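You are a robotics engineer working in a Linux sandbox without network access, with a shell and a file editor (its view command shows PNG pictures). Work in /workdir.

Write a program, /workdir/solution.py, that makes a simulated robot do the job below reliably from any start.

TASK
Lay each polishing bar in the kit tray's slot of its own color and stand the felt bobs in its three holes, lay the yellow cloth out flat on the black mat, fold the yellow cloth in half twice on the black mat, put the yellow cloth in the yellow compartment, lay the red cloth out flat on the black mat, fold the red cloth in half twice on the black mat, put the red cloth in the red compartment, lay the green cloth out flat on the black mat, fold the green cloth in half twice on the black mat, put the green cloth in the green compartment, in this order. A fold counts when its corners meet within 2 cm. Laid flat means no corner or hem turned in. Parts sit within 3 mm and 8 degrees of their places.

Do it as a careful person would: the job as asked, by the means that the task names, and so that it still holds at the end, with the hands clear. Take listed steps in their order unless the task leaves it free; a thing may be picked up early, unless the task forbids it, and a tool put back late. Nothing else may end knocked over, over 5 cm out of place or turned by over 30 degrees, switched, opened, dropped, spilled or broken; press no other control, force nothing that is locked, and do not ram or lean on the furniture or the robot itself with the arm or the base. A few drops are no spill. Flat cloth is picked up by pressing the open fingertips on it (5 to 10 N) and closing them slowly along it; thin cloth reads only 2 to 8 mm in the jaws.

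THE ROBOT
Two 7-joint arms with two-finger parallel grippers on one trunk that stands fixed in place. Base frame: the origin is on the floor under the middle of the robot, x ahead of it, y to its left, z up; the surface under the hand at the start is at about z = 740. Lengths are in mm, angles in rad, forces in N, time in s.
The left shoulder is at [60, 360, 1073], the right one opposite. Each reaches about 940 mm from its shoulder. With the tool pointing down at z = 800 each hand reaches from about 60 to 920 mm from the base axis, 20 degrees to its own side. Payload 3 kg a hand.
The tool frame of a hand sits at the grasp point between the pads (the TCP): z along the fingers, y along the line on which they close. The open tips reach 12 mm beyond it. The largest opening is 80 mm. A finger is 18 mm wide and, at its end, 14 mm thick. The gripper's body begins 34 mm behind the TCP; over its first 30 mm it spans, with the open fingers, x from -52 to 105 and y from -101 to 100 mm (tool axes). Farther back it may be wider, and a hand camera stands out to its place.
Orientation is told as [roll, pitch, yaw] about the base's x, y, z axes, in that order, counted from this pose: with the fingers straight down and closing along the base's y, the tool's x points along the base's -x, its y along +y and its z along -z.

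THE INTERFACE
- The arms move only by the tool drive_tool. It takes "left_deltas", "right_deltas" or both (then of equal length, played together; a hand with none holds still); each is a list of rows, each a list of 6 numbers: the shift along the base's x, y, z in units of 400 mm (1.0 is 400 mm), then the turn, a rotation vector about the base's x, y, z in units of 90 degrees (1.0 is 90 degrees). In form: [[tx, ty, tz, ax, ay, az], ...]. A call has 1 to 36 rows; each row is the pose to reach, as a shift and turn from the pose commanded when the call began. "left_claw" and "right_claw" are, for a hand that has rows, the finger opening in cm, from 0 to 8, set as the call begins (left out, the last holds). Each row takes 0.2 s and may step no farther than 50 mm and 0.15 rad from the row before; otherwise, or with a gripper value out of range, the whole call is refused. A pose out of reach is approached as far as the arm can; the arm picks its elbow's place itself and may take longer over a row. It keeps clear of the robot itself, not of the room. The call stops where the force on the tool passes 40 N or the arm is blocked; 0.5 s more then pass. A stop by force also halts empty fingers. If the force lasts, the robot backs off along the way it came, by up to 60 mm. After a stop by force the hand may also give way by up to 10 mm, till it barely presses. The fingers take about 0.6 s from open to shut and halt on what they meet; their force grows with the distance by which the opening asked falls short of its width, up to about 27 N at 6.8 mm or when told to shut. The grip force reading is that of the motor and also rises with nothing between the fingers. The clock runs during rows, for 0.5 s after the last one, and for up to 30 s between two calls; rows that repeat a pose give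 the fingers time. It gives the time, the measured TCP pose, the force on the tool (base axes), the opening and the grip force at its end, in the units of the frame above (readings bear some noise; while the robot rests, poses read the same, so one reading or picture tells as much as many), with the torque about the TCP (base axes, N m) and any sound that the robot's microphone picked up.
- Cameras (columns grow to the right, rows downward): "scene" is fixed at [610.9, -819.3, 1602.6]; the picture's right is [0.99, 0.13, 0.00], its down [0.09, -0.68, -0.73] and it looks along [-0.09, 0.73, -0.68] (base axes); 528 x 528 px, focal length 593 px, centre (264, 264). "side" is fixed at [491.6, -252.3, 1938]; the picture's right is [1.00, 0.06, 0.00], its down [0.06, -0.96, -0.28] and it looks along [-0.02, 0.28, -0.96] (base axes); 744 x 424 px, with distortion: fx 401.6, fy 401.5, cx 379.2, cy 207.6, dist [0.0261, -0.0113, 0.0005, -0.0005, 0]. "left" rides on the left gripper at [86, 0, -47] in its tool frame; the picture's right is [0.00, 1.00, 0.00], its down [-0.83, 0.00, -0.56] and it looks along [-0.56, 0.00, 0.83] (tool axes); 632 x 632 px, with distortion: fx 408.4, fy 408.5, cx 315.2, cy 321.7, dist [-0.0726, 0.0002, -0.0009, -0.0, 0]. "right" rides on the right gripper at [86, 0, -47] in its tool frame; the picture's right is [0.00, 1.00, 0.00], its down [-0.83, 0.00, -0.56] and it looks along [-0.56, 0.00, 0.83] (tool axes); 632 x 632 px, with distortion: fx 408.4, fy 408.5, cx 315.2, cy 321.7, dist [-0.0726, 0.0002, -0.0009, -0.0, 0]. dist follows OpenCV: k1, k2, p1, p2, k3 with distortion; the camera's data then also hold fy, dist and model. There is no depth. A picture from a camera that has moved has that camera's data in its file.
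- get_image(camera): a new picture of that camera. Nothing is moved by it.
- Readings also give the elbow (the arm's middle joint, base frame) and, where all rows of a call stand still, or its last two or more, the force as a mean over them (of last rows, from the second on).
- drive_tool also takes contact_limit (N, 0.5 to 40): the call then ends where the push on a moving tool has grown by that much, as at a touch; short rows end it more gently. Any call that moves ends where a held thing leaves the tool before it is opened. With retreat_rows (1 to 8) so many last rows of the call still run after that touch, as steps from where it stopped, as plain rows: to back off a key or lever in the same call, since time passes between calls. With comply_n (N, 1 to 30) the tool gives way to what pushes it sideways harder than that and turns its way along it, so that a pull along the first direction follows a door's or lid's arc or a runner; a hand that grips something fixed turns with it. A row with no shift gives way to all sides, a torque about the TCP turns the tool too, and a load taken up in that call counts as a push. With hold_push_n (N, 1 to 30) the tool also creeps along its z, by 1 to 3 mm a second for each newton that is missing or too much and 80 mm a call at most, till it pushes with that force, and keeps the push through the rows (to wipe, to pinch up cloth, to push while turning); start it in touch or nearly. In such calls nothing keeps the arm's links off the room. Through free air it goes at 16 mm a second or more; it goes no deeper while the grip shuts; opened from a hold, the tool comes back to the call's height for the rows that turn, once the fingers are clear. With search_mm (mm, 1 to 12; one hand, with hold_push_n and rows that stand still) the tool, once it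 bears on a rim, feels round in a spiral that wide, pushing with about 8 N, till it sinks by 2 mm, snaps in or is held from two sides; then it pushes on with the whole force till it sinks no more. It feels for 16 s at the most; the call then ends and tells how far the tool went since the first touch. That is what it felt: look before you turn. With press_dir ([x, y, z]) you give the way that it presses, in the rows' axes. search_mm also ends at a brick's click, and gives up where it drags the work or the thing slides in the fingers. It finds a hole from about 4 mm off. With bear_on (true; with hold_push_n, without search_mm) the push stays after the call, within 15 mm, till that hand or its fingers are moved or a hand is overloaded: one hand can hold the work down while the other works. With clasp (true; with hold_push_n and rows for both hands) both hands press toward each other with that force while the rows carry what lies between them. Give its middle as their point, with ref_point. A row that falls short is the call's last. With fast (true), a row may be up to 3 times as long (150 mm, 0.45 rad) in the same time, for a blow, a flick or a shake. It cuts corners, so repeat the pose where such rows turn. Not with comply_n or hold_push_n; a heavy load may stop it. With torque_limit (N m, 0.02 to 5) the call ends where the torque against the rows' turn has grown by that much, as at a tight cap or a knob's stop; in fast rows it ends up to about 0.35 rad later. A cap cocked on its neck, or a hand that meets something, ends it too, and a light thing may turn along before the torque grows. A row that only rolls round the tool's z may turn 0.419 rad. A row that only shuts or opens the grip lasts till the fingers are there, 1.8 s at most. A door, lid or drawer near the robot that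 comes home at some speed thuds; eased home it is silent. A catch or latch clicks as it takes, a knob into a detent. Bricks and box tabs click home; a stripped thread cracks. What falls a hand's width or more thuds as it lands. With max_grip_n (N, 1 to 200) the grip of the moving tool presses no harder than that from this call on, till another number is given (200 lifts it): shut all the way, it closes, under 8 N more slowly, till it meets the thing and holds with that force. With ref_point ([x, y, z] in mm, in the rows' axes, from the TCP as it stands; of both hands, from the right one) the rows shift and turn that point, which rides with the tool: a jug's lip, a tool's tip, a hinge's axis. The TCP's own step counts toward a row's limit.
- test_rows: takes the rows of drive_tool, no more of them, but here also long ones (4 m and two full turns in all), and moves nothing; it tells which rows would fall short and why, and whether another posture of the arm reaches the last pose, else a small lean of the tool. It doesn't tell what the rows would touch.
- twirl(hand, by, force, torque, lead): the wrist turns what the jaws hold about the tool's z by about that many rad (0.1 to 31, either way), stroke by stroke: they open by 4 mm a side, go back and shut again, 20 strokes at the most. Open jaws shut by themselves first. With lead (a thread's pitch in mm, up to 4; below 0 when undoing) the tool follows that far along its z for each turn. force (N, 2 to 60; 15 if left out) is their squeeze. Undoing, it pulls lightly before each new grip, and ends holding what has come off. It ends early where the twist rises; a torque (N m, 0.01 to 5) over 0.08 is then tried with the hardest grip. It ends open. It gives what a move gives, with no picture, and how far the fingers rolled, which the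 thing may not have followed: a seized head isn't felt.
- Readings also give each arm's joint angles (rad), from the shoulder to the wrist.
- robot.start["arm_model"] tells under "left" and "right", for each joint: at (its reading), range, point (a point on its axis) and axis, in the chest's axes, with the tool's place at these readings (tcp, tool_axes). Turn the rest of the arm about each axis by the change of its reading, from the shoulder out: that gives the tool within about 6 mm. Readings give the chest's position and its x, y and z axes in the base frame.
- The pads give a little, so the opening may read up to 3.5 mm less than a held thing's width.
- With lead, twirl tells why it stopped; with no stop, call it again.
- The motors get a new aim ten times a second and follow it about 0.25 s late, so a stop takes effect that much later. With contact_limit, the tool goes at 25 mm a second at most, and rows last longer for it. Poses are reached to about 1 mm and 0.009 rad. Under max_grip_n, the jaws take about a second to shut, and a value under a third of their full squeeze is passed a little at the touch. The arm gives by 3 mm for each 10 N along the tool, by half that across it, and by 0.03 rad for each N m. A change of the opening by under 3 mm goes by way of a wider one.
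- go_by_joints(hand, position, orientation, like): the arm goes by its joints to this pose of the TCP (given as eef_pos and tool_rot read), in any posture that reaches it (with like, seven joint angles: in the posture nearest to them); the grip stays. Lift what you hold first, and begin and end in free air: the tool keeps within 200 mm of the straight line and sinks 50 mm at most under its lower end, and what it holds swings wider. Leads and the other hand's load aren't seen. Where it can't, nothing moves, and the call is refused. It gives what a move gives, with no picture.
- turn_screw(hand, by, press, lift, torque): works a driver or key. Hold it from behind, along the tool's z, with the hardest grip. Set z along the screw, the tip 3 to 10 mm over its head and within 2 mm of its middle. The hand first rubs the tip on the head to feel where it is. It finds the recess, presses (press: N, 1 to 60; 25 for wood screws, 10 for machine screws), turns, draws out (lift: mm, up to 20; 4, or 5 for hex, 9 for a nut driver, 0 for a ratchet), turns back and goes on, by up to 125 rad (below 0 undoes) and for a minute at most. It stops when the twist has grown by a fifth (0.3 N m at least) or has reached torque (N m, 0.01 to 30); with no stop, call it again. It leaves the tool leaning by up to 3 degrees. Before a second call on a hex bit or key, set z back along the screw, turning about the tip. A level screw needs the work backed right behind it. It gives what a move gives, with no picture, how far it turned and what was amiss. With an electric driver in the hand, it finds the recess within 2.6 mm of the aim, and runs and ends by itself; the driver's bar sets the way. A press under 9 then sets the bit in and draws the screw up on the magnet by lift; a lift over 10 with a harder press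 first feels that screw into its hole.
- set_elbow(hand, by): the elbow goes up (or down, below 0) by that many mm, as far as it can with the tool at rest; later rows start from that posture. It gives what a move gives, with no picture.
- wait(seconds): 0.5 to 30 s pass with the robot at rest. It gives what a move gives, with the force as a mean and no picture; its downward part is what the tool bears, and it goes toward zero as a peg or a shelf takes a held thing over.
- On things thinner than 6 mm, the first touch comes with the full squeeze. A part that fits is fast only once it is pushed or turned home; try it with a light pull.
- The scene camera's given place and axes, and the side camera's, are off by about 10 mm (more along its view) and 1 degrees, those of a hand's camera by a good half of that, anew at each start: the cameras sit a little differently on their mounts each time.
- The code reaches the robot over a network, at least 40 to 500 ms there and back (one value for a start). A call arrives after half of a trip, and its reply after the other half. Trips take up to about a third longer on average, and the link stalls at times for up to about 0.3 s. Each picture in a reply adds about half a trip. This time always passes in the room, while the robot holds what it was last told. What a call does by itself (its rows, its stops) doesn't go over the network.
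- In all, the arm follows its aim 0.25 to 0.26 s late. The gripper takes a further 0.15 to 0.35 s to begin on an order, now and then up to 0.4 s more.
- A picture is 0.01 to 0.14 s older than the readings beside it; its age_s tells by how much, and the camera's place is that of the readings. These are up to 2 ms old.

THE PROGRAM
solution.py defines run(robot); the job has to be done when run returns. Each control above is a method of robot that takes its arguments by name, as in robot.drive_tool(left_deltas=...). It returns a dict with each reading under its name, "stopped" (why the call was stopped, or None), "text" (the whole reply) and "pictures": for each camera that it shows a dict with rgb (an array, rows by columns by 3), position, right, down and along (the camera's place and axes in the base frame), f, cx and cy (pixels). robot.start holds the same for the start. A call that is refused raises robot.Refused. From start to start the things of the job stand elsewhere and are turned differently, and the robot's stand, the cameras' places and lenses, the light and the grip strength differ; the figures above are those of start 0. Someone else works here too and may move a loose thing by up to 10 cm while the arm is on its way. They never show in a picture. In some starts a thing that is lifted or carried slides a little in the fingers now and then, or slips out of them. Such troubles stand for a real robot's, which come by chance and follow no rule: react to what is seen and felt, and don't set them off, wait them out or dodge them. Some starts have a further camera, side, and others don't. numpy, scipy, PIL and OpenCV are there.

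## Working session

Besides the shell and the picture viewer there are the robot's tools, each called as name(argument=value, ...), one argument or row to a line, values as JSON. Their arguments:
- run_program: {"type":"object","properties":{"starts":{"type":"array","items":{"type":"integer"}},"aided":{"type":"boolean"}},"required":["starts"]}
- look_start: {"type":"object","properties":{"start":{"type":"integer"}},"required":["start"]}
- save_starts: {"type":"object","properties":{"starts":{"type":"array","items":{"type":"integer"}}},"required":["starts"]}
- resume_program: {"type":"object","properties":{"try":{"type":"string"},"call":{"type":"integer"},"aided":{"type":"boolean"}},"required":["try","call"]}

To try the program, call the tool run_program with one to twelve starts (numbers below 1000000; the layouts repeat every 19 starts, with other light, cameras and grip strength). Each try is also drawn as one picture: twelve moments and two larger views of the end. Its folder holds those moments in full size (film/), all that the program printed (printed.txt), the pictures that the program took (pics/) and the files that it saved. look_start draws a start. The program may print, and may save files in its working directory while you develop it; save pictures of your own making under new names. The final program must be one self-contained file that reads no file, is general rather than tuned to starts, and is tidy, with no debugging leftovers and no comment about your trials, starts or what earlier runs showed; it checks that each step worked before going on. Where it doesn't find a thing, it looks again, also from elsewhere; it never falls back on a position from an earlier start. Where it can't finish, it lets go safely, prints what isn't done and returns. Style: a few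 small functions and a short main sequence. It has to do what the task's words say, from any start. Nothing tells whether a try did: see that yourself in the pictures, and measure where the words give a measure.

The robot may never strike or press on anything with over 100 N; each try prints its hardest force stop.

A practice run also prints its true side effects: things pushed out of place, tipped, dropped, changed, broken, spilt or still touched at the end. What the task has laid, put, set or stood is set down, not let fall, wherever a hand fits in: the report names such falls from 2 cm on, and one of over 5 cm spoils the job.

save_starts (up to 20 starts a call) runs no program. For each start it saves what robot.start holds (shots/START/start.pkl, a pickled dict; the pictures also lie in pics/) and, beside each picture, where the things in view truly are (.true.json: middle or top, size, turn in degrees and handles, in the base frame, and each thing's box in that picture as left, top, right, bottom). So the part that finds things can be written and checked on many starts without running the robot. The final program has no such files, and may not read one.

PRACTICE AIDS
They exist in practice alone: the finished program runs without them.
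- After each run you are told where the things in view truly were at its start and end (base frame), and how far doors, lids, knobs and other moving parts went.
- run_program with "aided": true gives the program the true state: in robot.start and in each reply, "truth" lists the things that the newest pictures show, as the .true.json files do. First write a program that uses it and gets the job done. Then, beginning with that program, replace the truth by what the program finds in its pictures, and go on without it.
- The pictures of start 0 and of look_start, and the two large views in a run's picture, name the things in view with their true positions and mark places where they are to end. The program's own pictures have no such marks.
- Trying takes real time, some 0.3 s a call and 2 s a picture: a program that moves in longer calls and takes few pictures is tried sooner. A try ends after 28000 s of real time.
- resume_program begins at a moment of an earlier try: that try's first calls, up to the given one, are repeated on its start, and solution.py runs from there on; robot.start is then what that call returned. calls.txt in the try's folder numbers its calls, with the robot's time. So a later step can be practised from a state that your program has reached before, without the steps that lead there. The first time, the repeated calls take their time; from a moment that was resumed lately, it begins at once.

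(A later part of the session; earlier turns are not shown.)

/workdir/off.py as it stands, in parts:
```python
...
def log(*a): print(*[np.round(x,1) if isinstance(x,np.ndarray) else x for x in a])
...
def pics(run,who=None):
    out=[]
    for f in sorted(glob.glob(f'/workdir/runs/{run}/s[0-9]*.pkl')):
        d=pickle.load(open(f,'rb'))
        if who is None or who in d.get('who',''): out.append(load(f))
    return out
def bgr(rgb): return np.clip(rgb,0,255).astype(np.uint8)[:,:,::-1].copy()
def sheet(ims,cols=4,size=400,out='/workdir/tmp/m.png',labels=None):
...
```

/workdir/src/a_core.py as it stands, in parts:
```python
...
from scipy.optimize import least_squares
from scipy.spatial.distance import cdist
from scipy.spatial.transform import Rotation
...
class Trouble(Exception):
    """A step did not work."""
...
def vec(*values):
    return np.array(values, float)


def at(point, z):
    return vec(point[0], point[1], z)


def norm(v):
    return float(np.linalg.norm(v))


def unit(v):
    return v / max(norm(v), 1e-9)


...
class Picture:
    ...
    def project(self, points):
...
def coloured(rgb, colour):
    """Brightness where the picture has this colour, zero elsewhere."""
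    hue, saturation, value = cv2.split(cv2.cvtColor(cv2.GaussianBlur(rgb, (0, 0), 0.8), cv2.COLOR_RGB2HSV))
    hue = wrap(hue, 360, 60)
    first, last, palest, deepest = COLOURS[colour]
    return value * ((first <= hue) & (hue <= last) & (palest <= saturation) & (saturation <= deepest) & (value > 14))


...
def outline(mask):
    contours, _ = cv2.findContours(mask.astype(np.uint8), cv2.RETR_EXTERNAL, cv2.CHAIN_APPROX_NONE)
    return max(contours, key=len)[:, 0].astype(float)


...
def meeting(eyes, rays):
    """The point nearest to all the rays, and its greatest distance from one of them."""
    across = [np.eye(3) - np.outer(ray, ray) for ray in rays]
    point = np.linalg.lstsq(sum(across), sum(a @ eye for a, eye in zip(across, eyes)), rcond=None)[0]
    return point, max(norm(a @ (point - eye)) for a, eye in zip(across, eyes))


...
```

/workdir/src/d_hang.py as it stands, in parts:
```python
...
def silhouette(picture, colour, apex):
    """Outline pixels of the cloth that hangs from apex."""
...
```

```bash
cd /workdir; cat src/b_mat.py src/c_parts.py
```

```text
# ---------------------------------------------------------------- the mat and the cameras

MAT, MAT_THICK = 300.0, 3.0
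CALIBRATION_VIEWS = ((0.0, 0.3, 400), (1.3, -0.05, 400), (2.3, 0.25, 370), (3.2, 0.6, 340))  # yaw, pitch, distance


def rest_pose(hand):
    return vec(430, SIDE[hand] * 430, 1060), outward(hand)


def rough_mat(picture, z):
    """Middle and bearing of the dark square of the mat's size, or None."""
    plan = Plan(picture, at(picture.eye + picture.axes[:, 2] * (picture.eye[2] - z), z), 450, 2.0)
    grey = cv2.GaussianBlur(plan.rgb.max(axis=2), (0, 0), 1)
    for level in np.percentile(grey[plan.seen], [20, 30, 40, 15, 50, 10]):
        for part in patches(opened(plan.seen & (grey < 1.25 * level), 11), 0.75 * (MAT / 2) ** 2):
            middle, length, width, yaw = box_round(plan.place(outline(part)))
            if max(abs(length - MAT), abs(width - MAT)) < 20:
                return middle, wrap(yaw, PI / 2)
    return None


def mat_edge(picture, middle, bearing_out):
    """Two pixels on the side of the mat that faces that way, or None."""
    out, along = heading(bearing_out), heading(bearing_out + PI / 2)
    across, places = np.arange(-40, 40, 0.25), np.linspace(-0.42, 0.42, 41) * MAT
    points = middle + np.outer(places, along)[:, None] + np.outer(across + MAT / 2, out)
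    grey = np.mean([picture.sample(points + along * shift).mean(axis=2) for shift in (-2, 0, 2)], axis=0)
    light = gaussian_filter1d(grey, 4, axis=1) > 1.25 * np.median(grey[:, :40], axis=1, keepdims=True)
    slope, columns = gaussian_filter1d(grey, 3, axis=1, order=1) ** 3, np.arange(len(across))
    best = (slope * (np.abs(columns - light.argmax(axis=1)[:, None]) < 10)).argmax(axis=1)
    weight = np.maximum(slope, 1e-9) * (np.abs(columns - best[:, None]) <= 6)
    edge = weight @ across / weight.sum(axis=1)
    rise, offset = siegelslopes(edge, places)
    good = light.any(axis=1) & (np.abs(edge - offset - rise * places) < 0.4)
    if good.sum() < 18:
        return None
    ends = places[good][[0, -1]]
    line = np.polyval(np.polyfit(places[good], edge[good], 1), ends)
    return picture.project(middle + np.outer(ends, along) + np.outer(line + MAT / 2, out))


def fit_mounts(pictures, middle, yaw):
    """Each camera's offset on its mount and the mat's pose that agree with all pictures."""
    spread, shake = np.repeat([5, 0.01], 3), 0.001
    views = [(index, picture) for index, hand in enumerate(HANDS) for picture in pictures[hand]]
    edges = [[mat_edge(picture, middle, yaw + side * PI / 2) for side in range(4)] for _, picture in views]

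    def misfit(x):
        mounts, shakes, errors = x[4:16].reshape(2, 6) * spread, x[16:].reshape(-1, 3) * shake, []
        for (index, picture), own, sides in zip(views, shakes, edges):
            picture.remount(mounts[index] + np.r_[0, 0, 0, own])
            for side, pixels in enumerate(sides):
                out = heading(x[3] / 100 + side * PI / 2)
                foot_shows = (picture.eye - middle) @ out > MAT / 2
                if pixels is not None:
                    errors.extend((picture.on_plane(pixels, x[2] - MAT_THICK * foot_shows) - x[:3]) @ out - MAT / 2)
        return np.r_[errors, 0.15 * x[4:]]

    first = np.r_[middle, yaw * 100, np.zeros(12 + 3 * len(views))]
    fit = least_squares(misfit, least_squares(misfit, first).x, loss="soft_l1", f_scale=0.4)
    errors = np.abs(fit.fun[:4 - len(first)])
    if len(errors) < 6 * len(views) or np.median(errors) > 0.4:
        raise Trouble("the cameras do not agree on the mat")
    return dict(zip(HANDS, fit.x[4:16].reshape(2, 6) * spread)), fit.x[:3], fit.x[3] / 100


def find_mat(rig):
    for y in (180, 330, 30):
        rig.go("left", *rig.viewpoint("left", vec(480, y, 743), 480, tool(0, 0.45)), jaws=80, rest=1)
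        found = rough_mat(rig.look("left"), 743)
        if found:
            return found
    raise Trouble("the mat is not in sight")


def calibrate(rig):
    """Find the mat, and from several views of it where the cameras sit and how they tint."""
    rig.move({hand: [(at(rig.tcp(hand), 1060), None), rest_pose(hand)] for hand in HANDS}, jaws=80)
    middle, yaw = find_mat(rig)
    pictures = {hand: [] for hand in HANDS}
    for hand in HANDS:
        for turn, pitch, distance in CALIBRATION_VIEWS:
            rig.go(hand, *rig.viewpoint(hand, middle, distance, tool(-SIDE[hand] * turn, pitch)), rest=2)
            pictures[hand].append(rig.look(hand))
        rig.go(hand, *rest_pose(hand))
        tint = np.median([np.median(Plan(p, middle, 100, 4.0).rgb, axis=(0, 1)) for p in pictures[hand]], axis=0)
        rig.gains[hand] = tint.mean() / tint
    rig.mount, middle, yaw = fit_mounts(pictures, middle, yaw)
    return middle, yaw
# ---------------------------------------------------------------- bars and bobs

BAR_COLOURS = ("white", "brown", "blue")
BAR_LENGTH, BAR_WIDTH, BAR_HEIGHT = 90.0, 28.0, 24.0
BOB_WIDTH, BOB_LENGTH, BOB_TOP = 18.0, 52.0, 58.0
TRAY_HEIGHT, TRAY_FLOOR = 34.0, 6.0
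SLOT_PITCH, MARK_TO_SLOT, SLOT_DEPTH, HOLE_DEPTH = 52.0, 63.0, 10.0, 16.0
SURVEY = ((0, 0, 380), (0, 0, 500), (-60, 170, 450), (-60, -170, 450), (-200, 0, 450))  # shift in x and y, distance


class Insert:
    """The part of the tray with the slots and holes, known from the coloured mark before each slot."""

    def __init__(self, marks):
        self.yaw = wrap(box_round(np.array(list(marks.values())))[3] + PI / 2, PI)
        ahead, across, row = heading(self.yaw), heading(self.yaw + PI / 2), np.mean(list(marks.values()), axis=0)
        self.middle = row + MARK_TO_SLOT * ahead
        self.slots = {colour: self.middle + across * SLOT_PITCH * round((mark - row) @ across / SLOT_PITCH)
                      for colour, mark in marks.items()}
        self.holes = [self.middle + MARK_TO_SLOT * ahead + across * SLOT_PITCH * i for i in (-1, 0, 1)]

    def covers(self, point):
        offset = (point - self.middle) @ spin(UP * self.yaw)
        return max(abs(offset[:2])) < 80


def find_insert(picture, near):
    plan = Plan(picture, near, 200, 0.6)
    for marks in product(*([middle for middle, _ in faces(plan, colour, 25, 21, 3.5)] for colour in BAR_COLOURS)):
        gaps = sorted(norm(a - b) for a, b in combinations(marks, 2))
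        if np.allclose(gaps, vec(1, 1, 2) * SLOT_PITCH, atol=2.5):
            return Insert(dict(zip(BAR_COLOURS, marks)))
    return None


def find_bars(picture, colour, near):
    return faces(Plan(picture, near, 250), colour, BAR_LENGTH - 1, BAR_WIDTH - 1, 5)


def find_bobs(picture, near):
    return faces(Plan(picture, near, 220, 0.7), "white", BOB_WIDTH - 1, BOB_WIDTH - 1, 3.5)


def overreach(hand, point):
    """How far beyond the easy reach of an upright tool a point on the table lies."""
    return norm(point[:2] - vec(60, SIDE[hand] * 360)) - 780


def upright(hand, point, yaw):
    """Tool axes for taking something there, leaning no more than the reach asks for."""
    return tool(yaw, -np.clip(overreach(hand, point) / 170, 0, 0.4))


def take_over(rig, hand):
    """Send the other hand to its rest, out of this one's way."""
    other = OTHER[hand]
    if norm(rig.tcp(other) - rest_pose(other)[0]) > 10:
        rig.move({other: [(at(rig.tcp(other), max(rig.tcp(other)[2], 950)), None), rest_pose(other)]})


def travel(rig, hand, point, axes, clear=890, **options):
    """Go there by way of a height that clears everything on the table."""
    here, way = rig.tcp(hand), []
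    if norm((point - here)[:2]) > 30:
        way = [(at(end, clear), turned) for end, turned in ((here, None), (point, axes)) if end[2] < clear]
    rig.move({hand: way + [(point, axes)]}, **options)


def survey(rig, hand, near, find, what):
    """Look for something about near, from one place after another."""
    take_over(rig, hand)
    for dx, dy, distance in SURVEY:
        target = near + vec(dx, dy, 0)
        axes = tool(0, np.interp(target[0], [520, 720], [0.45, 0.1]))
        travel(rig, hand, *rig.viewpoint(hand, target, distance, axes), jaws=80, rest=1)
        found = find(rig.look(hand))
        if found:
            return found
    raise Trouble(f"{what} is not in sight")


def pick_up(rig, hand, top, yaw, find, width, depth):
    """Take the part whose top was seen there, the TCP so deep below that top; find gives (top, yaw) pairs."""
    take_over(rig, hand)
    for _ in range(4):
        travel(rig, hand, top + 60 * UP, upright(hand, top, wrap(yaw, PI)), jaws=width + 8, rest=1)
        seen = [found for found in find(rig.look(hand), top) if norm(found[0] - top) < 130]
        if not seen:
            raise Trouble("the part is no longer there")
        was, (top, yaw) = top, min(seen, key=lambda found: norm(found[0] - top))
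        if norm(top - was) < 8:
            break
    axes = upright(hand, top, wrap(yaw, PI))
    rig.go(hand, top + (TIP + 6) * UP, axes)
    blocked = rig.follow({hand: [(top - depth * UP, axes)]}, contact_limit=6)
    if not blocked:
        rig.stay([hand], jaws=0)
    holds = not blocked and abs(rig.width(hand) - width + 1.5) < 3.5
    grip = (rig.tcp(hand) - top) @ spin(UP * wrap(yaw, PI))
    if not holds:
        rig.stay([hand], jaws=width + 8)
    rig.go(hand, rig.tcp(hand) + 35 * UP, step=20)
    if not holds:
        raise Trouble("the fingers missed the part")
    return grip


def lower_into(rig, hand, place, axes, depth, offsets):
    """Lower what is held, its foot at the rim when the TCP is at place, until it has sunk that deep."""
    for offset in offsets:
        rig.go(hand, place + offset + 4 * UP, axes, step=25, rest=1)
        rig.follow({hand: [(place + offset - (depth + 12) * UP, axes)]}, contact_limit=3, step=4)
        log('   sunk', place[2] - rig.tcp(hand)[2], offset)
        if rig.tcp(hand)[2] < place[2] - 0.6 * depth:
            return True
        rig.go(hand, at(rig.tcp(hand), place[2] + 4))
    return False
```

```bash
cd /workdir; cat src/d_hang.py exp/e2.py tmp/v15.py
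```

```text
# ---------------------------------------------------------------- a cloth in the air

CLOTH = 250.0
HANG_HEIGHT = 1270.0


def find_cloth(picture, colour, near, reach=300):
    """The plan round near and the largest piece of this colour in it that is no mere mark, or None."""
    plan = Plan(picture, near, reach)
    mask = ~opened(~(coloured(plan.rgb, colour) > 0), 7)
    parts = patches(opened(mask, 9), 5000)
    return (plan, parts[0]) if parts else None


def heap_pinch(plan, mask, opening):
    """The outermost place on a heap where both fingers stand on it, and the tool's yaw for that."""
    depth = cv2.distanceTransform(mask.astype(np.uint8), cv2.DIST_L2, 5)
    cells = np.argwhere(mask)[::7]
    points, best = plan.place(cells[:, ::-1]), []
    for yaw in np.linspace(-1.2, 0.9, 8):
        reach = heading(yaw + PI / 2)[:2] * (opening / 2 + 7)
        footing = np.min([map_coordinates(depth, (cells + k * reach).T, order=0) for k in (-1, 0, 1)], axis=0)
        score = np.linalg.norm(points - points.mean(axis=0), axis=1) + 10 * np.minimum(footing - 10, 0)
        score -= 3 * np.maximum(np.linalg.norm(points[:, :2] - vec(60, 360), axis=1) - 740, 0) + 5 * abs(yaw)
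        best.append((score.max(), points[score.argmax()], yaw))
    return max(best, key=lambda option: option[0])[1:]


def pinch(rig, hands, force=6):
    """Press the open fingers on the cloth and close them along it."""
    rig.stay(hands, 4, hold_push_n=force)
    rig.stay(hands, jaws=0, hold_push_n=force)


def watching(hand, station, turn=0.0):
    """The pose from which a hand's camera looks level at a cloth that hangs at station."""
    axes = outward(hand, -SIDE[hand] * turn, 0.6 - PI / 2)
    return at(station - 300 * unit(at(axes[:, 2], 0)), 970), axes


def silhouette(picture, colour, apex):
    """Outline pixels of the cloth that hangs from apex."""
    parts = patches(opened(coloured(picture.rgb, colour) > 0, 3), 400)
    if not parts:
        raise Trouble("no cloth hangs from the hand")
    axis = picture.project(apex - np.outer(np.arange(40, 260, 20), UP))
    spread = lambda edge: cdist(axis, edge).min(axis=1).mean()
    return min(map(outline, parts), key=spread)


def lowest_ray(picture, edge, apex):
    rays = picture.rays(edge)
    facing = unit(at(apex - picture.eye, 0))
    height = rays[:, 2] * ((apex - picture.eye) @ facing) / (rays @ facing)
    return unit(rays[height < height.min() + 3].mean(axis=0))


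def lowest_tip(rig, holder, colour):
    free, apex, eyes, rays = OTHER[holder], rig.tcp(holder), [], []
    for turn in (0.45, -0.3, 0.07):
        rig.go(free, *watching(free, apex, turn), jaws=80, rest=1)
        picture = rig.look(free)
        eyes.append(picture.eye)
        rays.append(lowest_ray(picture, silhouette(picture, colour, apex), apex))
    return meeting(eyes, rays)
def truth(robot,name,near):
    T=[t for t in robot.last.get('truth') or [] if name in t['name'] and 'centre' in t]
    if not T: return None
    t=min(T,key=lambda t:norm(vec(*t['centre'])-near)); return t['centre'],t.get('yaw'),t.get('tilt')
def parts(robot,rig,mat):
    table=mat[2]-MAT_THICK
    near=at(mat+vec(80,-250,0),table+TRAY_HEIGHT)
    insert=survey(rig,'right',near,lambda p:find_insert(p,near),'the tray'); log('insert',insert.middle,np.degrees(insert.yaw))
    rig.move({'right':[rest_pose('right')]})
    for colour in BAR_COLOURS:
      try:
        near=at(mat+vec(230,-70,0),table+BAR_HEIGHT)
        find=lambda p,near:[b for b in find_bars(p,colour,near) if not insert.covers(b[0])]
        top,yaw=survey(rig,'left',near,lambda p:find(p,near),'bar')[0]
        hand='left'
        grip=pick_up(rig,hand,top,yaw,find,BAR_WIDTH,-1.5); log('grip',grip,truth(robot,colour+' pol',top))
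        pitch=rig.state[hand+'_tool_rot'][1]
        travel(rig,hand,insert.middle+vec(0,0,110),tool(insert.yaw,pitch),rest=1)
        insert=find_insert(rig.look(hand),insert.middle) or insert; log('insert',insert.middle,np.degrees(insert.yaw))
        place=insert.slots[colour]+spin(UP*insert.yaw)@grip+BAR_HEIGHT*UP; axes=tool(insert.yaw,pitch)
        rig.go(hand,place+20*UP,axes,rest=1); rig.look(hand); robot.wait(seconds=.5); log('held',truth(robot,colour+' pol',place),rig.tcp(hand))
        ok=lower_into(rig,hand,place,axes,SLOT_DEPTH,[vec(x,y,0) for x,y in((0,0),(1.2,0),(-1.2,0),(0,1),(0,-1),(2.4,0),(-2.4,0))])
        rig.stay([hand],jaws=38); rig.go(hand,rig.tcp(hand)+90*UP,rest=1); rig.look(hand); robot.wait(seconds=.5)
        log('RESULT',colour,ok,truth(robot,colour+' pol',place))
      except Trouble as e: log('TROUBLE',e)
    for k in range(3):
      try:
        near=at(mat+vec(280,-240,0),table+BOB_TOP)
        find=lambda p,near:[(b[0],0.0) for b in find_bobs(p,near) if not insert.covers(b[0])]
        hand='right'
        top,yaw=min(survey(rig,hand,near,lambda p:find(p,near),'bob'),key=lambda b:b[0][0])
        grip=pick_up(rig,hand,top,yaw,find,BOB_WIDTH,8); log('grip',grip,truth(robot,'bob',top))
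        pitch=rig.state[hand+'_tool_rot'][1]
        travel(rig,hand,insert.middle+vec(15,0,120),tool(insert.yaw,pitch),rest=1)
        insert=find_insert(rig.look(hand),insert.middle) or insert; log('insert',insert.middle,np.degrees(insert.yaw))
        place=insert.holes[k]+spin(UP*insert.yaw)@grip+BOB_LENGTH*UP; axes=tool(insert.yaw,pitch)
        rig.go(hand,place+15*UP,axes,rest=1); rig.look(hand); robot.wait(seconds=.5); log('held',truth(robot,'bob',place),rig.tcp(hand))
        ok=lower_into(rig,hand,place,axes,HOLE_DEPTH,[vec(x,y,0) for x,y in((0,0),(.8,0),(-.8,0),(0,.8),(0,-.8),(1.6,0),(-1.6,0),(2.4,0),(-2.4,0))])
        rig.stay([hand],jaws=28); rig.go(hand,rig.tcp(hand)+70*UP,rest=1); rig.look(hand); robot.wait(seconds=.5)
        log('RESULT bob',k,ok,truth(robot,'bob',place))
      except Trouble as e: log('TROUBLE',e)
def hang(robot,rig,mat,colour):
    near=at(mat+vec(90,200,0),mat[2]+10)
    plan,mask=survey(rig,'left',near,lambda p:find_cloth(p,colour,near),'cloth')
    point,yaw=heap_pinch(plan,mask,40); log('heap',point,yaw)
    travel(rig,'left',at(point,830),tool(yaw),jaws=40)
    rig.follow({'left':[(at(point,mat[2]+20),None)]},step=20)
    pinch(rig,['left'])
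    rig.follow({'left':[(rig.tcp('left')+40*UP,None)]},step=20)
    station=vec(470,100,HANG_HEIGHT); holder='left'
    rig.move({'left':[(at(point,1080),None),(station,outward('left'))],'right':[watching('right',station,.45)]},ease=True)
    for it in range(2):
        free=OTHER[holder]; s=SIDE[free]
        tip,err=lowest_tip(rig,holder,colour); log('tip',tip,err,'len',norm(tip-station))
        level=outward(free,0,-PI/2); goal=at(tip,max(tip[2]+12,925))
        rig.go(free,goal+vec(0,s*110,0),level,jaws=60,rest=1); rig.look(free)
        rig.go(free,goal,step=35); rig.stay([free],jaws=0); rig.look(free)
        away=unit(goal-station)
        st=rig.follow({free:[(goal+45*away,None)]},contact_limit=3)
        ln=norm(rig.tcp(free)-rig.tcp(holder)); log('span',ln,st,rig.width(free))
        if not st:
            rig.go(free,goal+vec(0,s*110,0),jaws=60); continue
        d=np.clip(.7*ln,150,200)
        rig.follow({free:[(at(station,1050)+vec(0,s*90,0),outward(free,0,-.8)),(at(station,1160)+vec(0,s*20,0),outward(free))],holder:[(at(station,1190)+vec(0,-s*(d-120),0),None),(at(station,1120)+vec(0,s*(20-d),0),outward(holder,0,-.7))]},ease=True)
        rig.stay([holder],jaws=70)
        rig.follow({free:[(station,outward(free))],holder:[watching(holder,station,.45)]},ease=True)
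        holder=free
    free=OTHER[holder]
    tip,err=lowest_tip(rig,holder,colour); log('tip',tip,err,'len',norm(tip-station))
    rig.look(holder)
    scan(rig,holder,station)
def scan(rig,holder,station):
    free=OTHER[holder]
    for a in np.linspace(-2.4,2.4,9):
        rig.go(holder,station,outward(holder,a),ease=True,rest=1); rig.look(free)
    rig.go(holder,station,outward(holder,1.2),ease=True,rest=1); rig.look(free)
def run(robot):
    robot=Spy(robot); rig=Rig(robot); w=which(robot); log('layout',w)
    try:
        mat,yaw=calibrate(rig); log('mat',mat,np.degrees(yaw))
        parts(robot,rig,mat)
        hang(robot,rig,mat,('yellow','red','green')[w%3])
    except Exception: log(traceback.format_exc())
from off import *
import sys
ims=[];lab=[]
for s in sys.argv[2:]:
    P=[p for p in pics('%s_start%s'%(sys.argv[1],s)) if p.d['who'].startswith('hang') and 'survey' not in p.d['who'] and 'scan' not in p.d['who']]
    for p in P[:14]:
        im=bgr(p.rgb)[::-1,::-1]; ims.append(np.ascontiguousarray(im)); lab.append(s+p.path[-8:-4]+p.d['cam'][0])
sheet(ims,7,285,labels=lab)
```

```bash
cd /workdir; cat > tmp/v16.py <<'E'
from off import *
import sys
ims=[];lab=[]
for s in sys.argv[2:]:
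    P=[p for p in pics('%s_start%s'%(sys.argv[1],s)) if 'scan' in p.d['who']]
    for p in P[:9]:
        im=bgr(p.rgb)[::-1,::-1][100:,100:532]; ims.append(np.ascontiguousarray(im)); lab.append(s+p.path[-8:-4]+p.d['cam'][0])
sheet(ims,9,220,labels=lab)
E
ls runs | grep 010; ./py tmp/v16.py 010 19 20 21 22 23 24
```

```text
010_start19
010_start20
010_start21
010_start22
010_start23
010_start24
010_start30
010_start33
010_start34
010_start35
010_start36
010_start37
```

View /workdir/tmp/m.png

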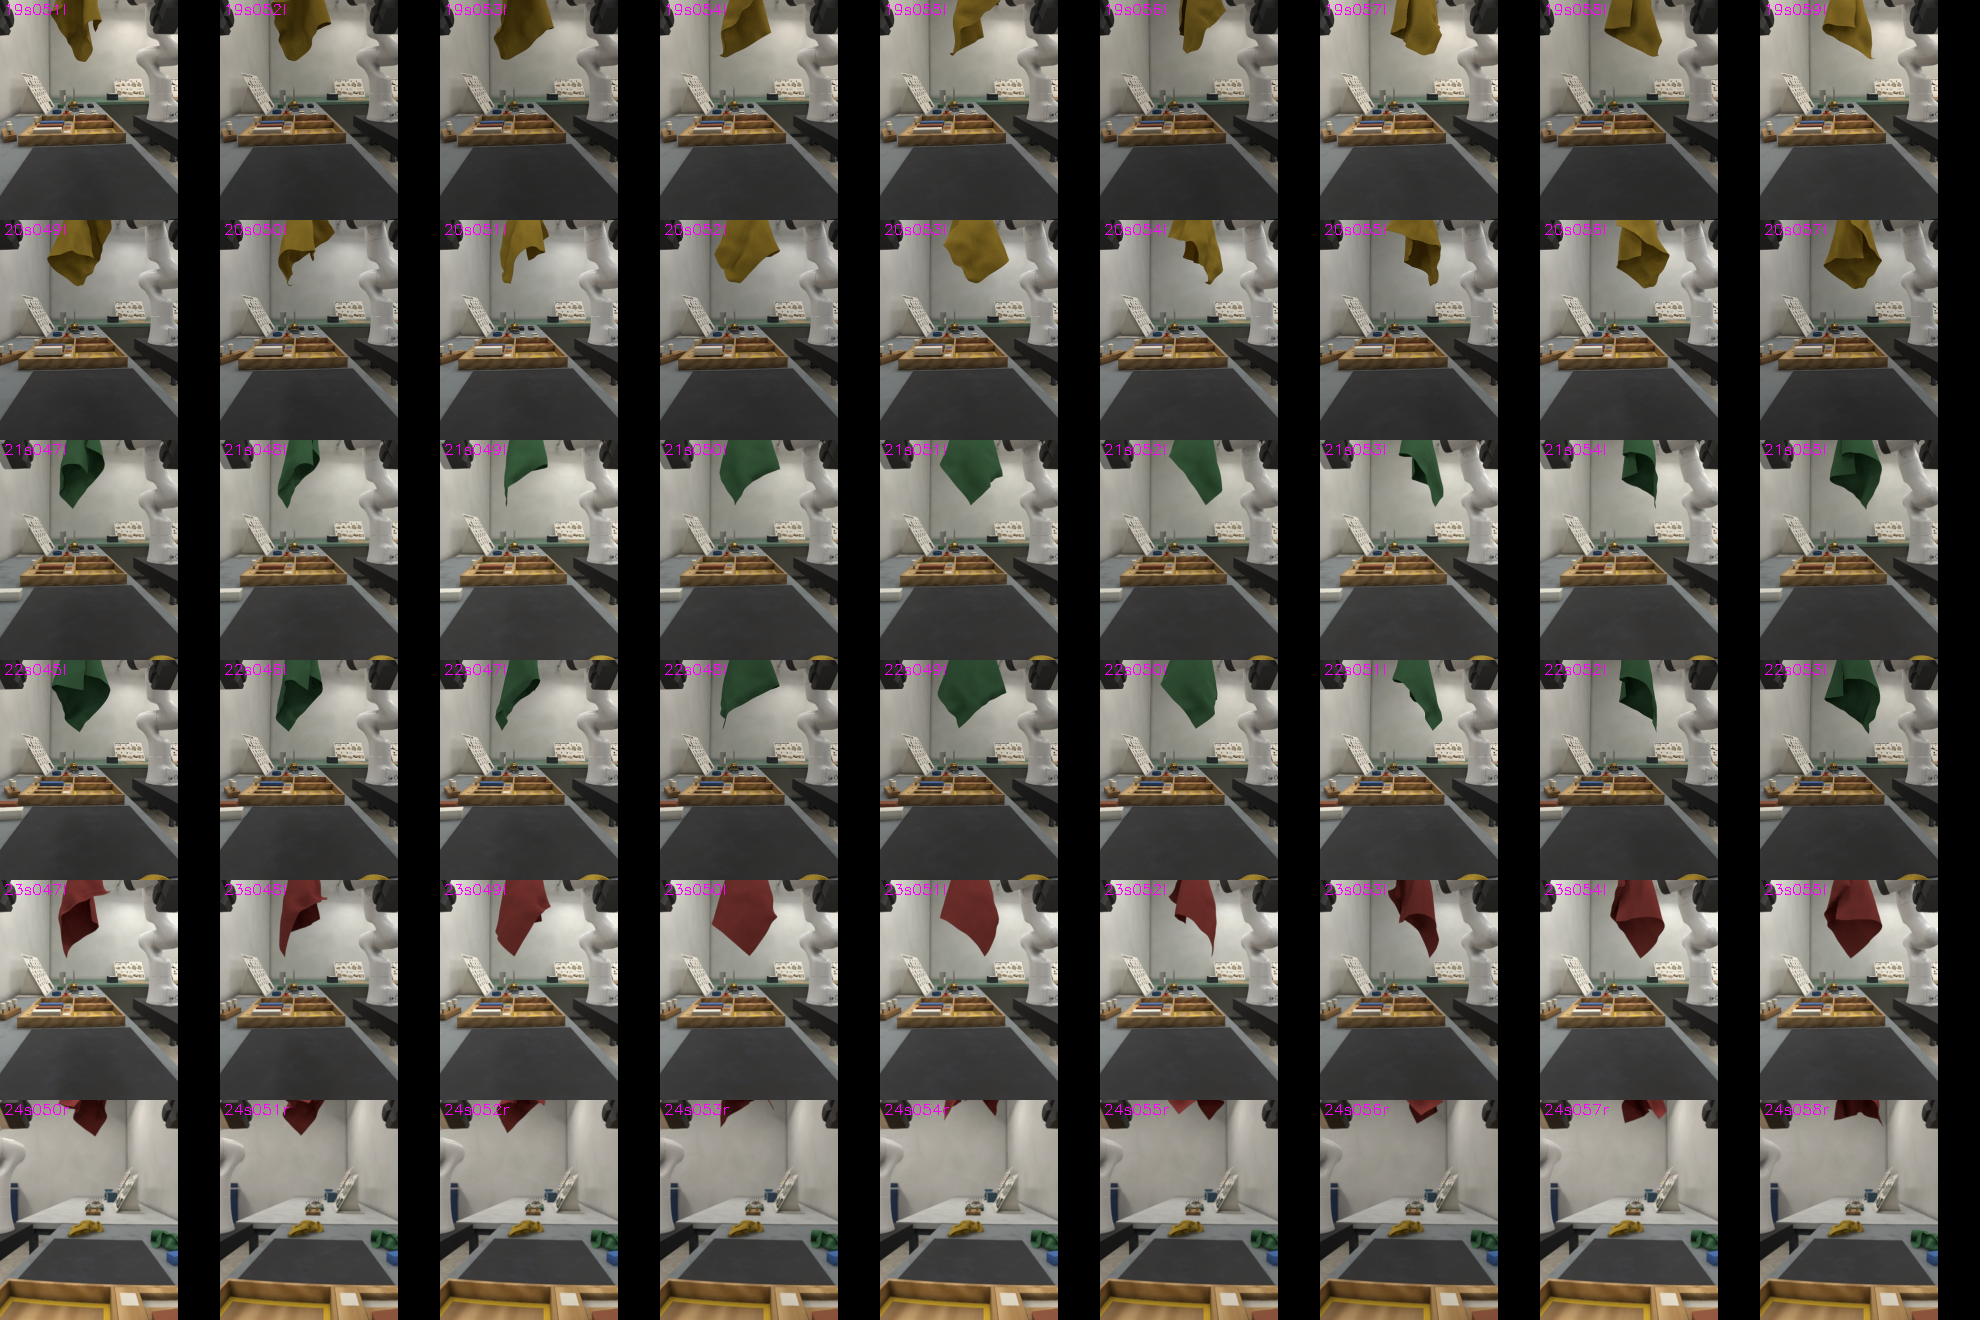

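```bash
cd /workdir; sed -i 's/\[100:,100:532\]/[0:290,170:460]/' tmp/v16.py; ./py tmp/v16.py 010 19 20 21 22 23 30 33 34 36
```

```text
(no output)
```

View /workdir/tmp/m.png

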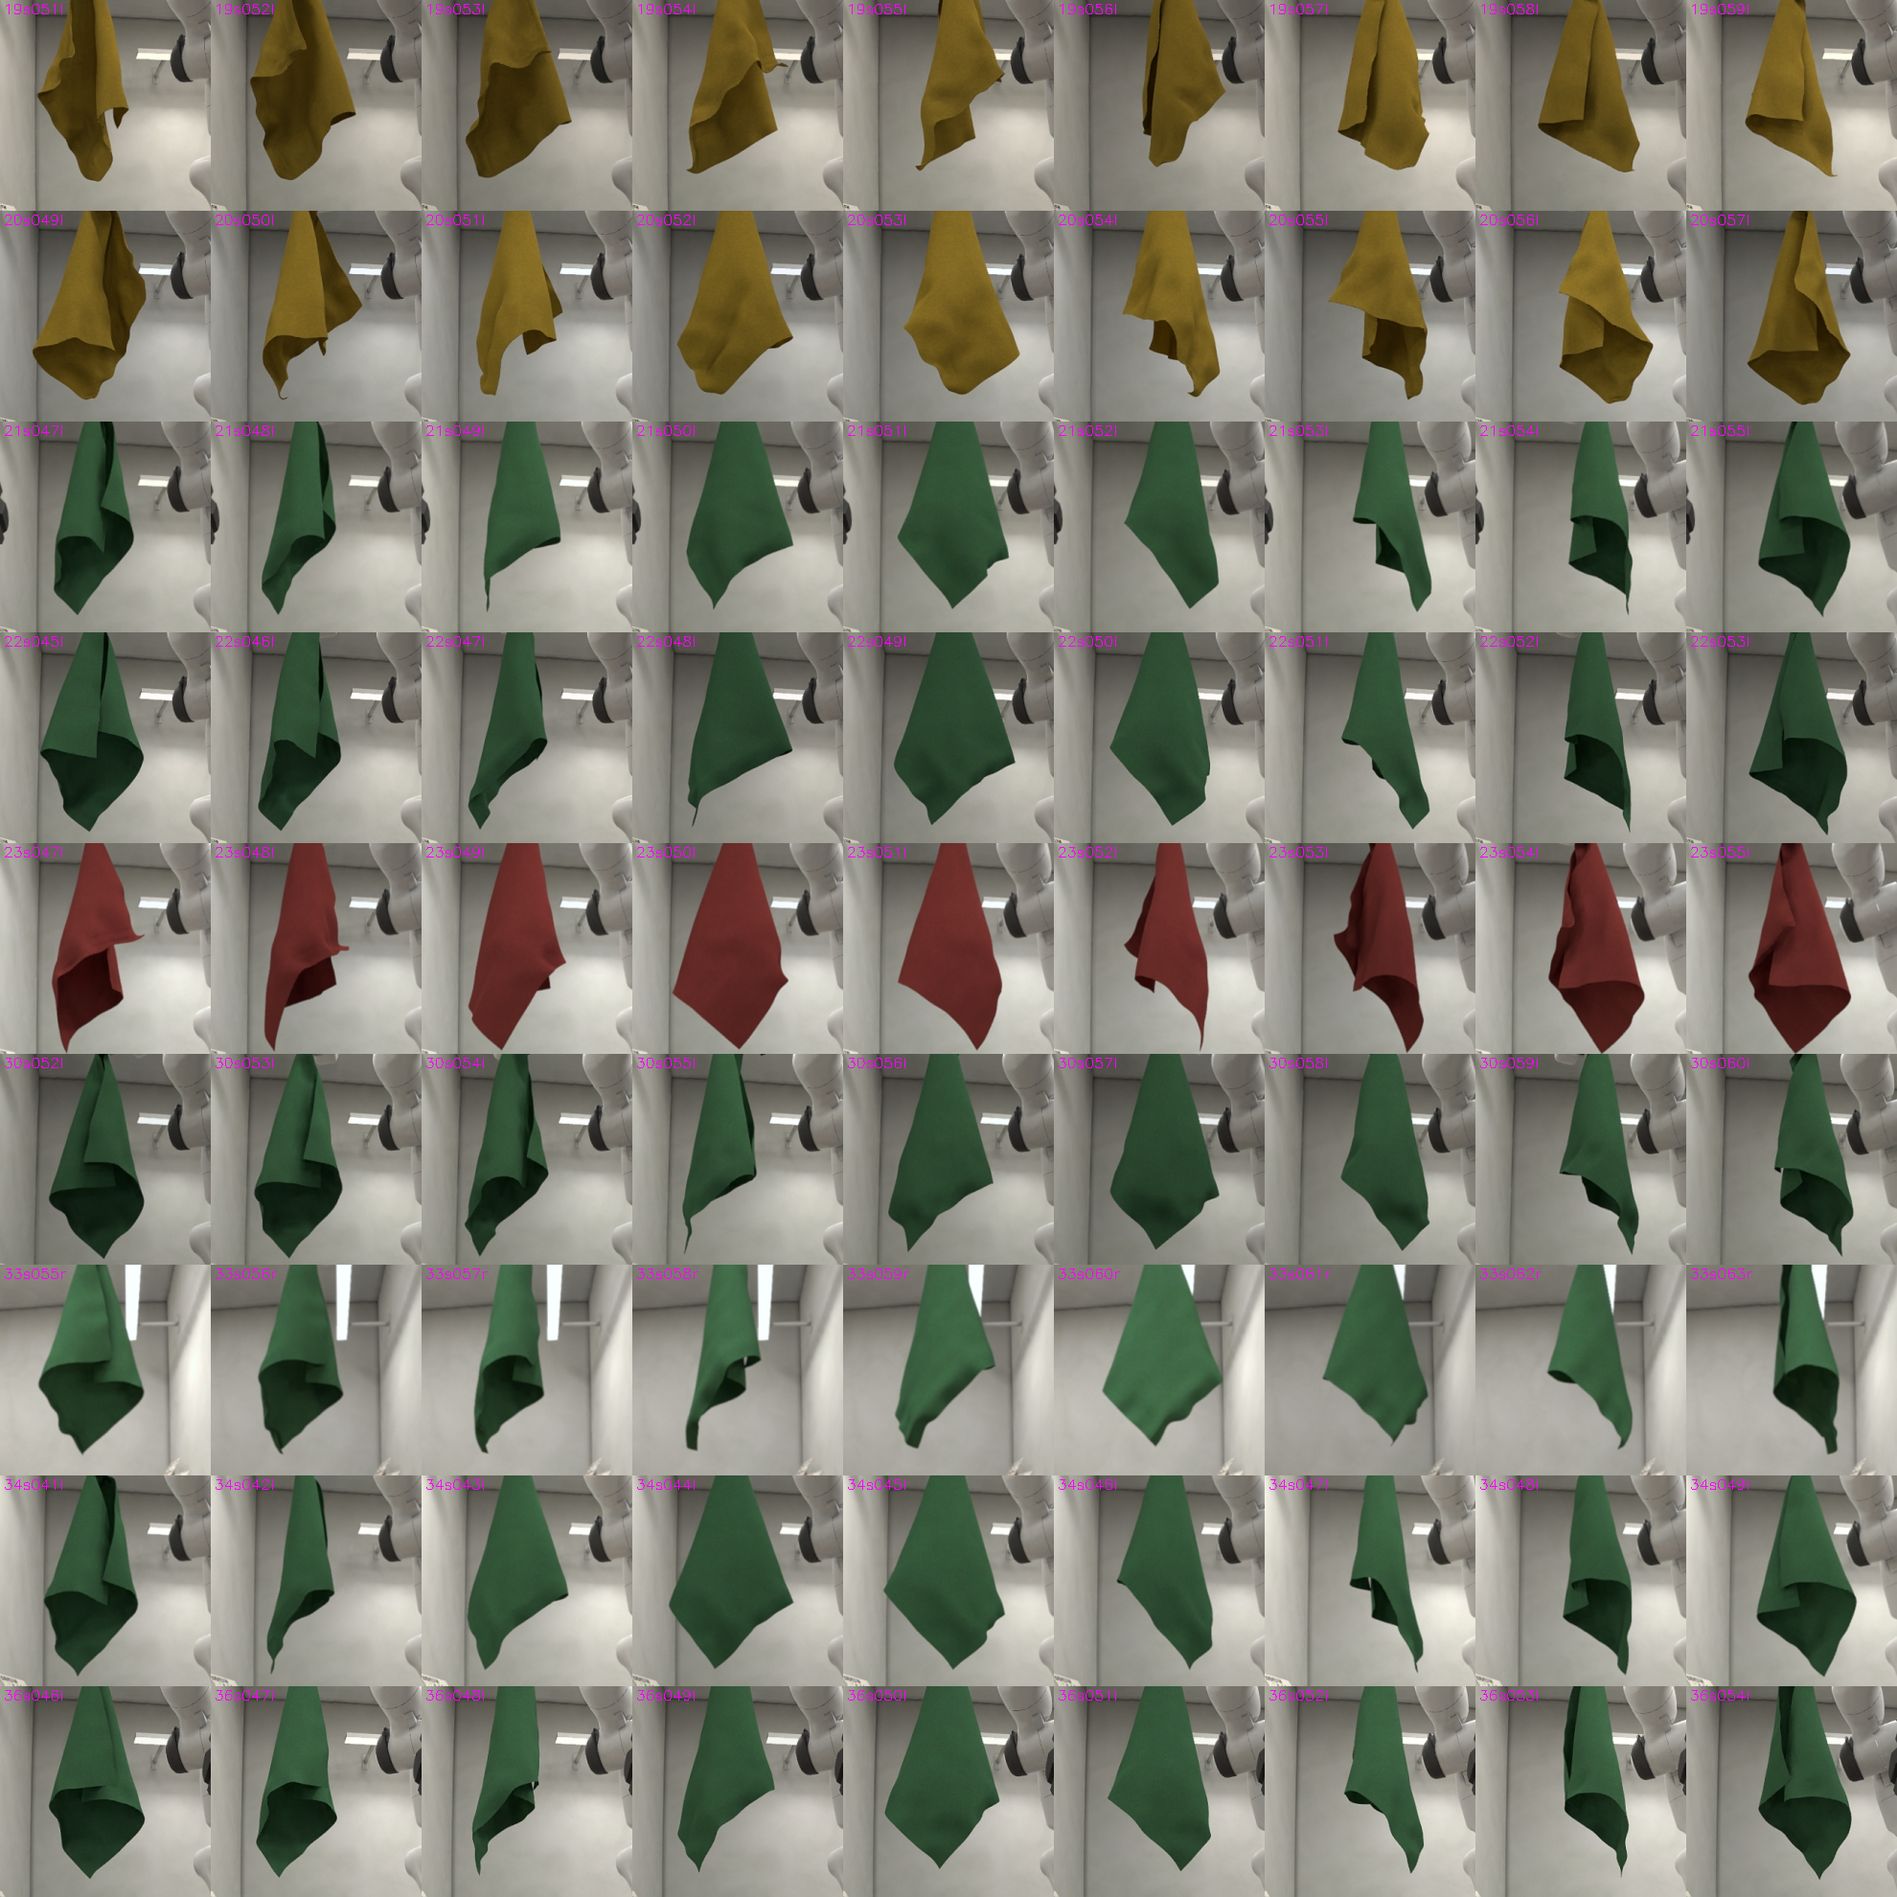

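```bash
cd /workdir; python3 - <<'E'
import re
s=open('src/d_hang.py').read()
i=s.index('def lowest_ray')
s=s[:i]+'''def tip_rays(picture, edge, apex):
    """Rays to the three lowest points that stick out downward from an outline."""
    rays = picture.rays(edge)
    facing = unit(at(apex - picture.eye, 0))
    drop = -rays[:, 2] * ((apex - picture.eye) @ facing) / (rays @ facing)
    top = drop.argmin()
    rays, drop = np.roll(rays, -top, axis=0), gaussian_filter1d(np.roll(drop, -top), 2)
    tips = find_peaks(drop, prominence=2)[0]
    return rays[sorted(tips, key=lambda i: -drop[i])[:3]]


def lowest_tip(pictures, colour, apex):
    """The lowest tip of the hanging cloth on which the pictures agree."""
    choices = [tip_rays(picture, silhouette(picture, colour, apex), apex) for picture in pictures]
    tips = [meeting([picture.eye for picture in pictures], rays) for rays in product(*choices)]
    tips = [(point, miss) for point, miss in tips if norm((point - apex)[:2]) < 150 and norm(point - apex) < 370]
    if not tips:
        raise Trouble("the hanging cloth shows no tip")
    return min(tips, key=lambda tip: tip[0][2] + 6 * tip[1])
'''
open('src/d_hang.py','w').write(s)
s=open('src/a_core.py').read()
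s=s.replace("from scipy.spatial.distance","from scipy.signal import find_peaks\nfrom scipy.spatial.distance")
open('src/a_core.py','w').write(s)
E
cat > tmp/v17.py <<'E'
from off import *
ims=[];lab=[]
for s in (19,20,21,22,23,24,30,33,34,35,36,37):
    P=[p for p in pics('010_start%d'%s) if 'lowest_tip' in p.d['who']][:3]
    col=('yellow','red','green')[ (s%19)%3 ]
    st=P[0].d['state']; apex=vec(*st['left_eef_pos'])
    for col in ('yellow','red','green'):
        if (coloured(P[0].rgb,col)[350:,200:430]>0).sum()>3000: break
    tip,err=lowest_tip(P,col,apex); log(s,col,tip,round(err,1),round(norm(tip-apex)))
    for p in P:
        im=bgr(p.rgb); cv2.circle(im,tuple(p.project(tip).astype(int)),6,(255,0,255),1)
        ims.append(np.ascontiguousarray(im[::-1,::-1][0:290,170:460])); lab.append(s)
sheet(ims,9,200,labels=lab)
E
./py tmp/v17.py
```

```text
19 yellow [ 489.5   86.7 1094.4] 3.2 179
20 yellow [ 510.3   72.5 1104.3] 6.2 174
21 green [448.6  57.7 975.6] 7.4 299
22 green [489.9 119.  994.2] 3.6 278
23 red [ 469.5   41.4 1058.1] 3.2 220
24 red [ 415.1   56.9 1070.5] 3.5 213
30 green [458.   51.9 983.5] 1.2 292
33 green [ 492.5   77.1 1012.7] 1.1 259
34 green [508.2 105.1 988.8] 10.3 283
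35 red [ 410.5   58.  1063.1] 2.0 219
36 green [485.2  60.5 978.3] 0.9 296
37 yellow [ 513.4   79.5 1093.9] 5.5 183
```

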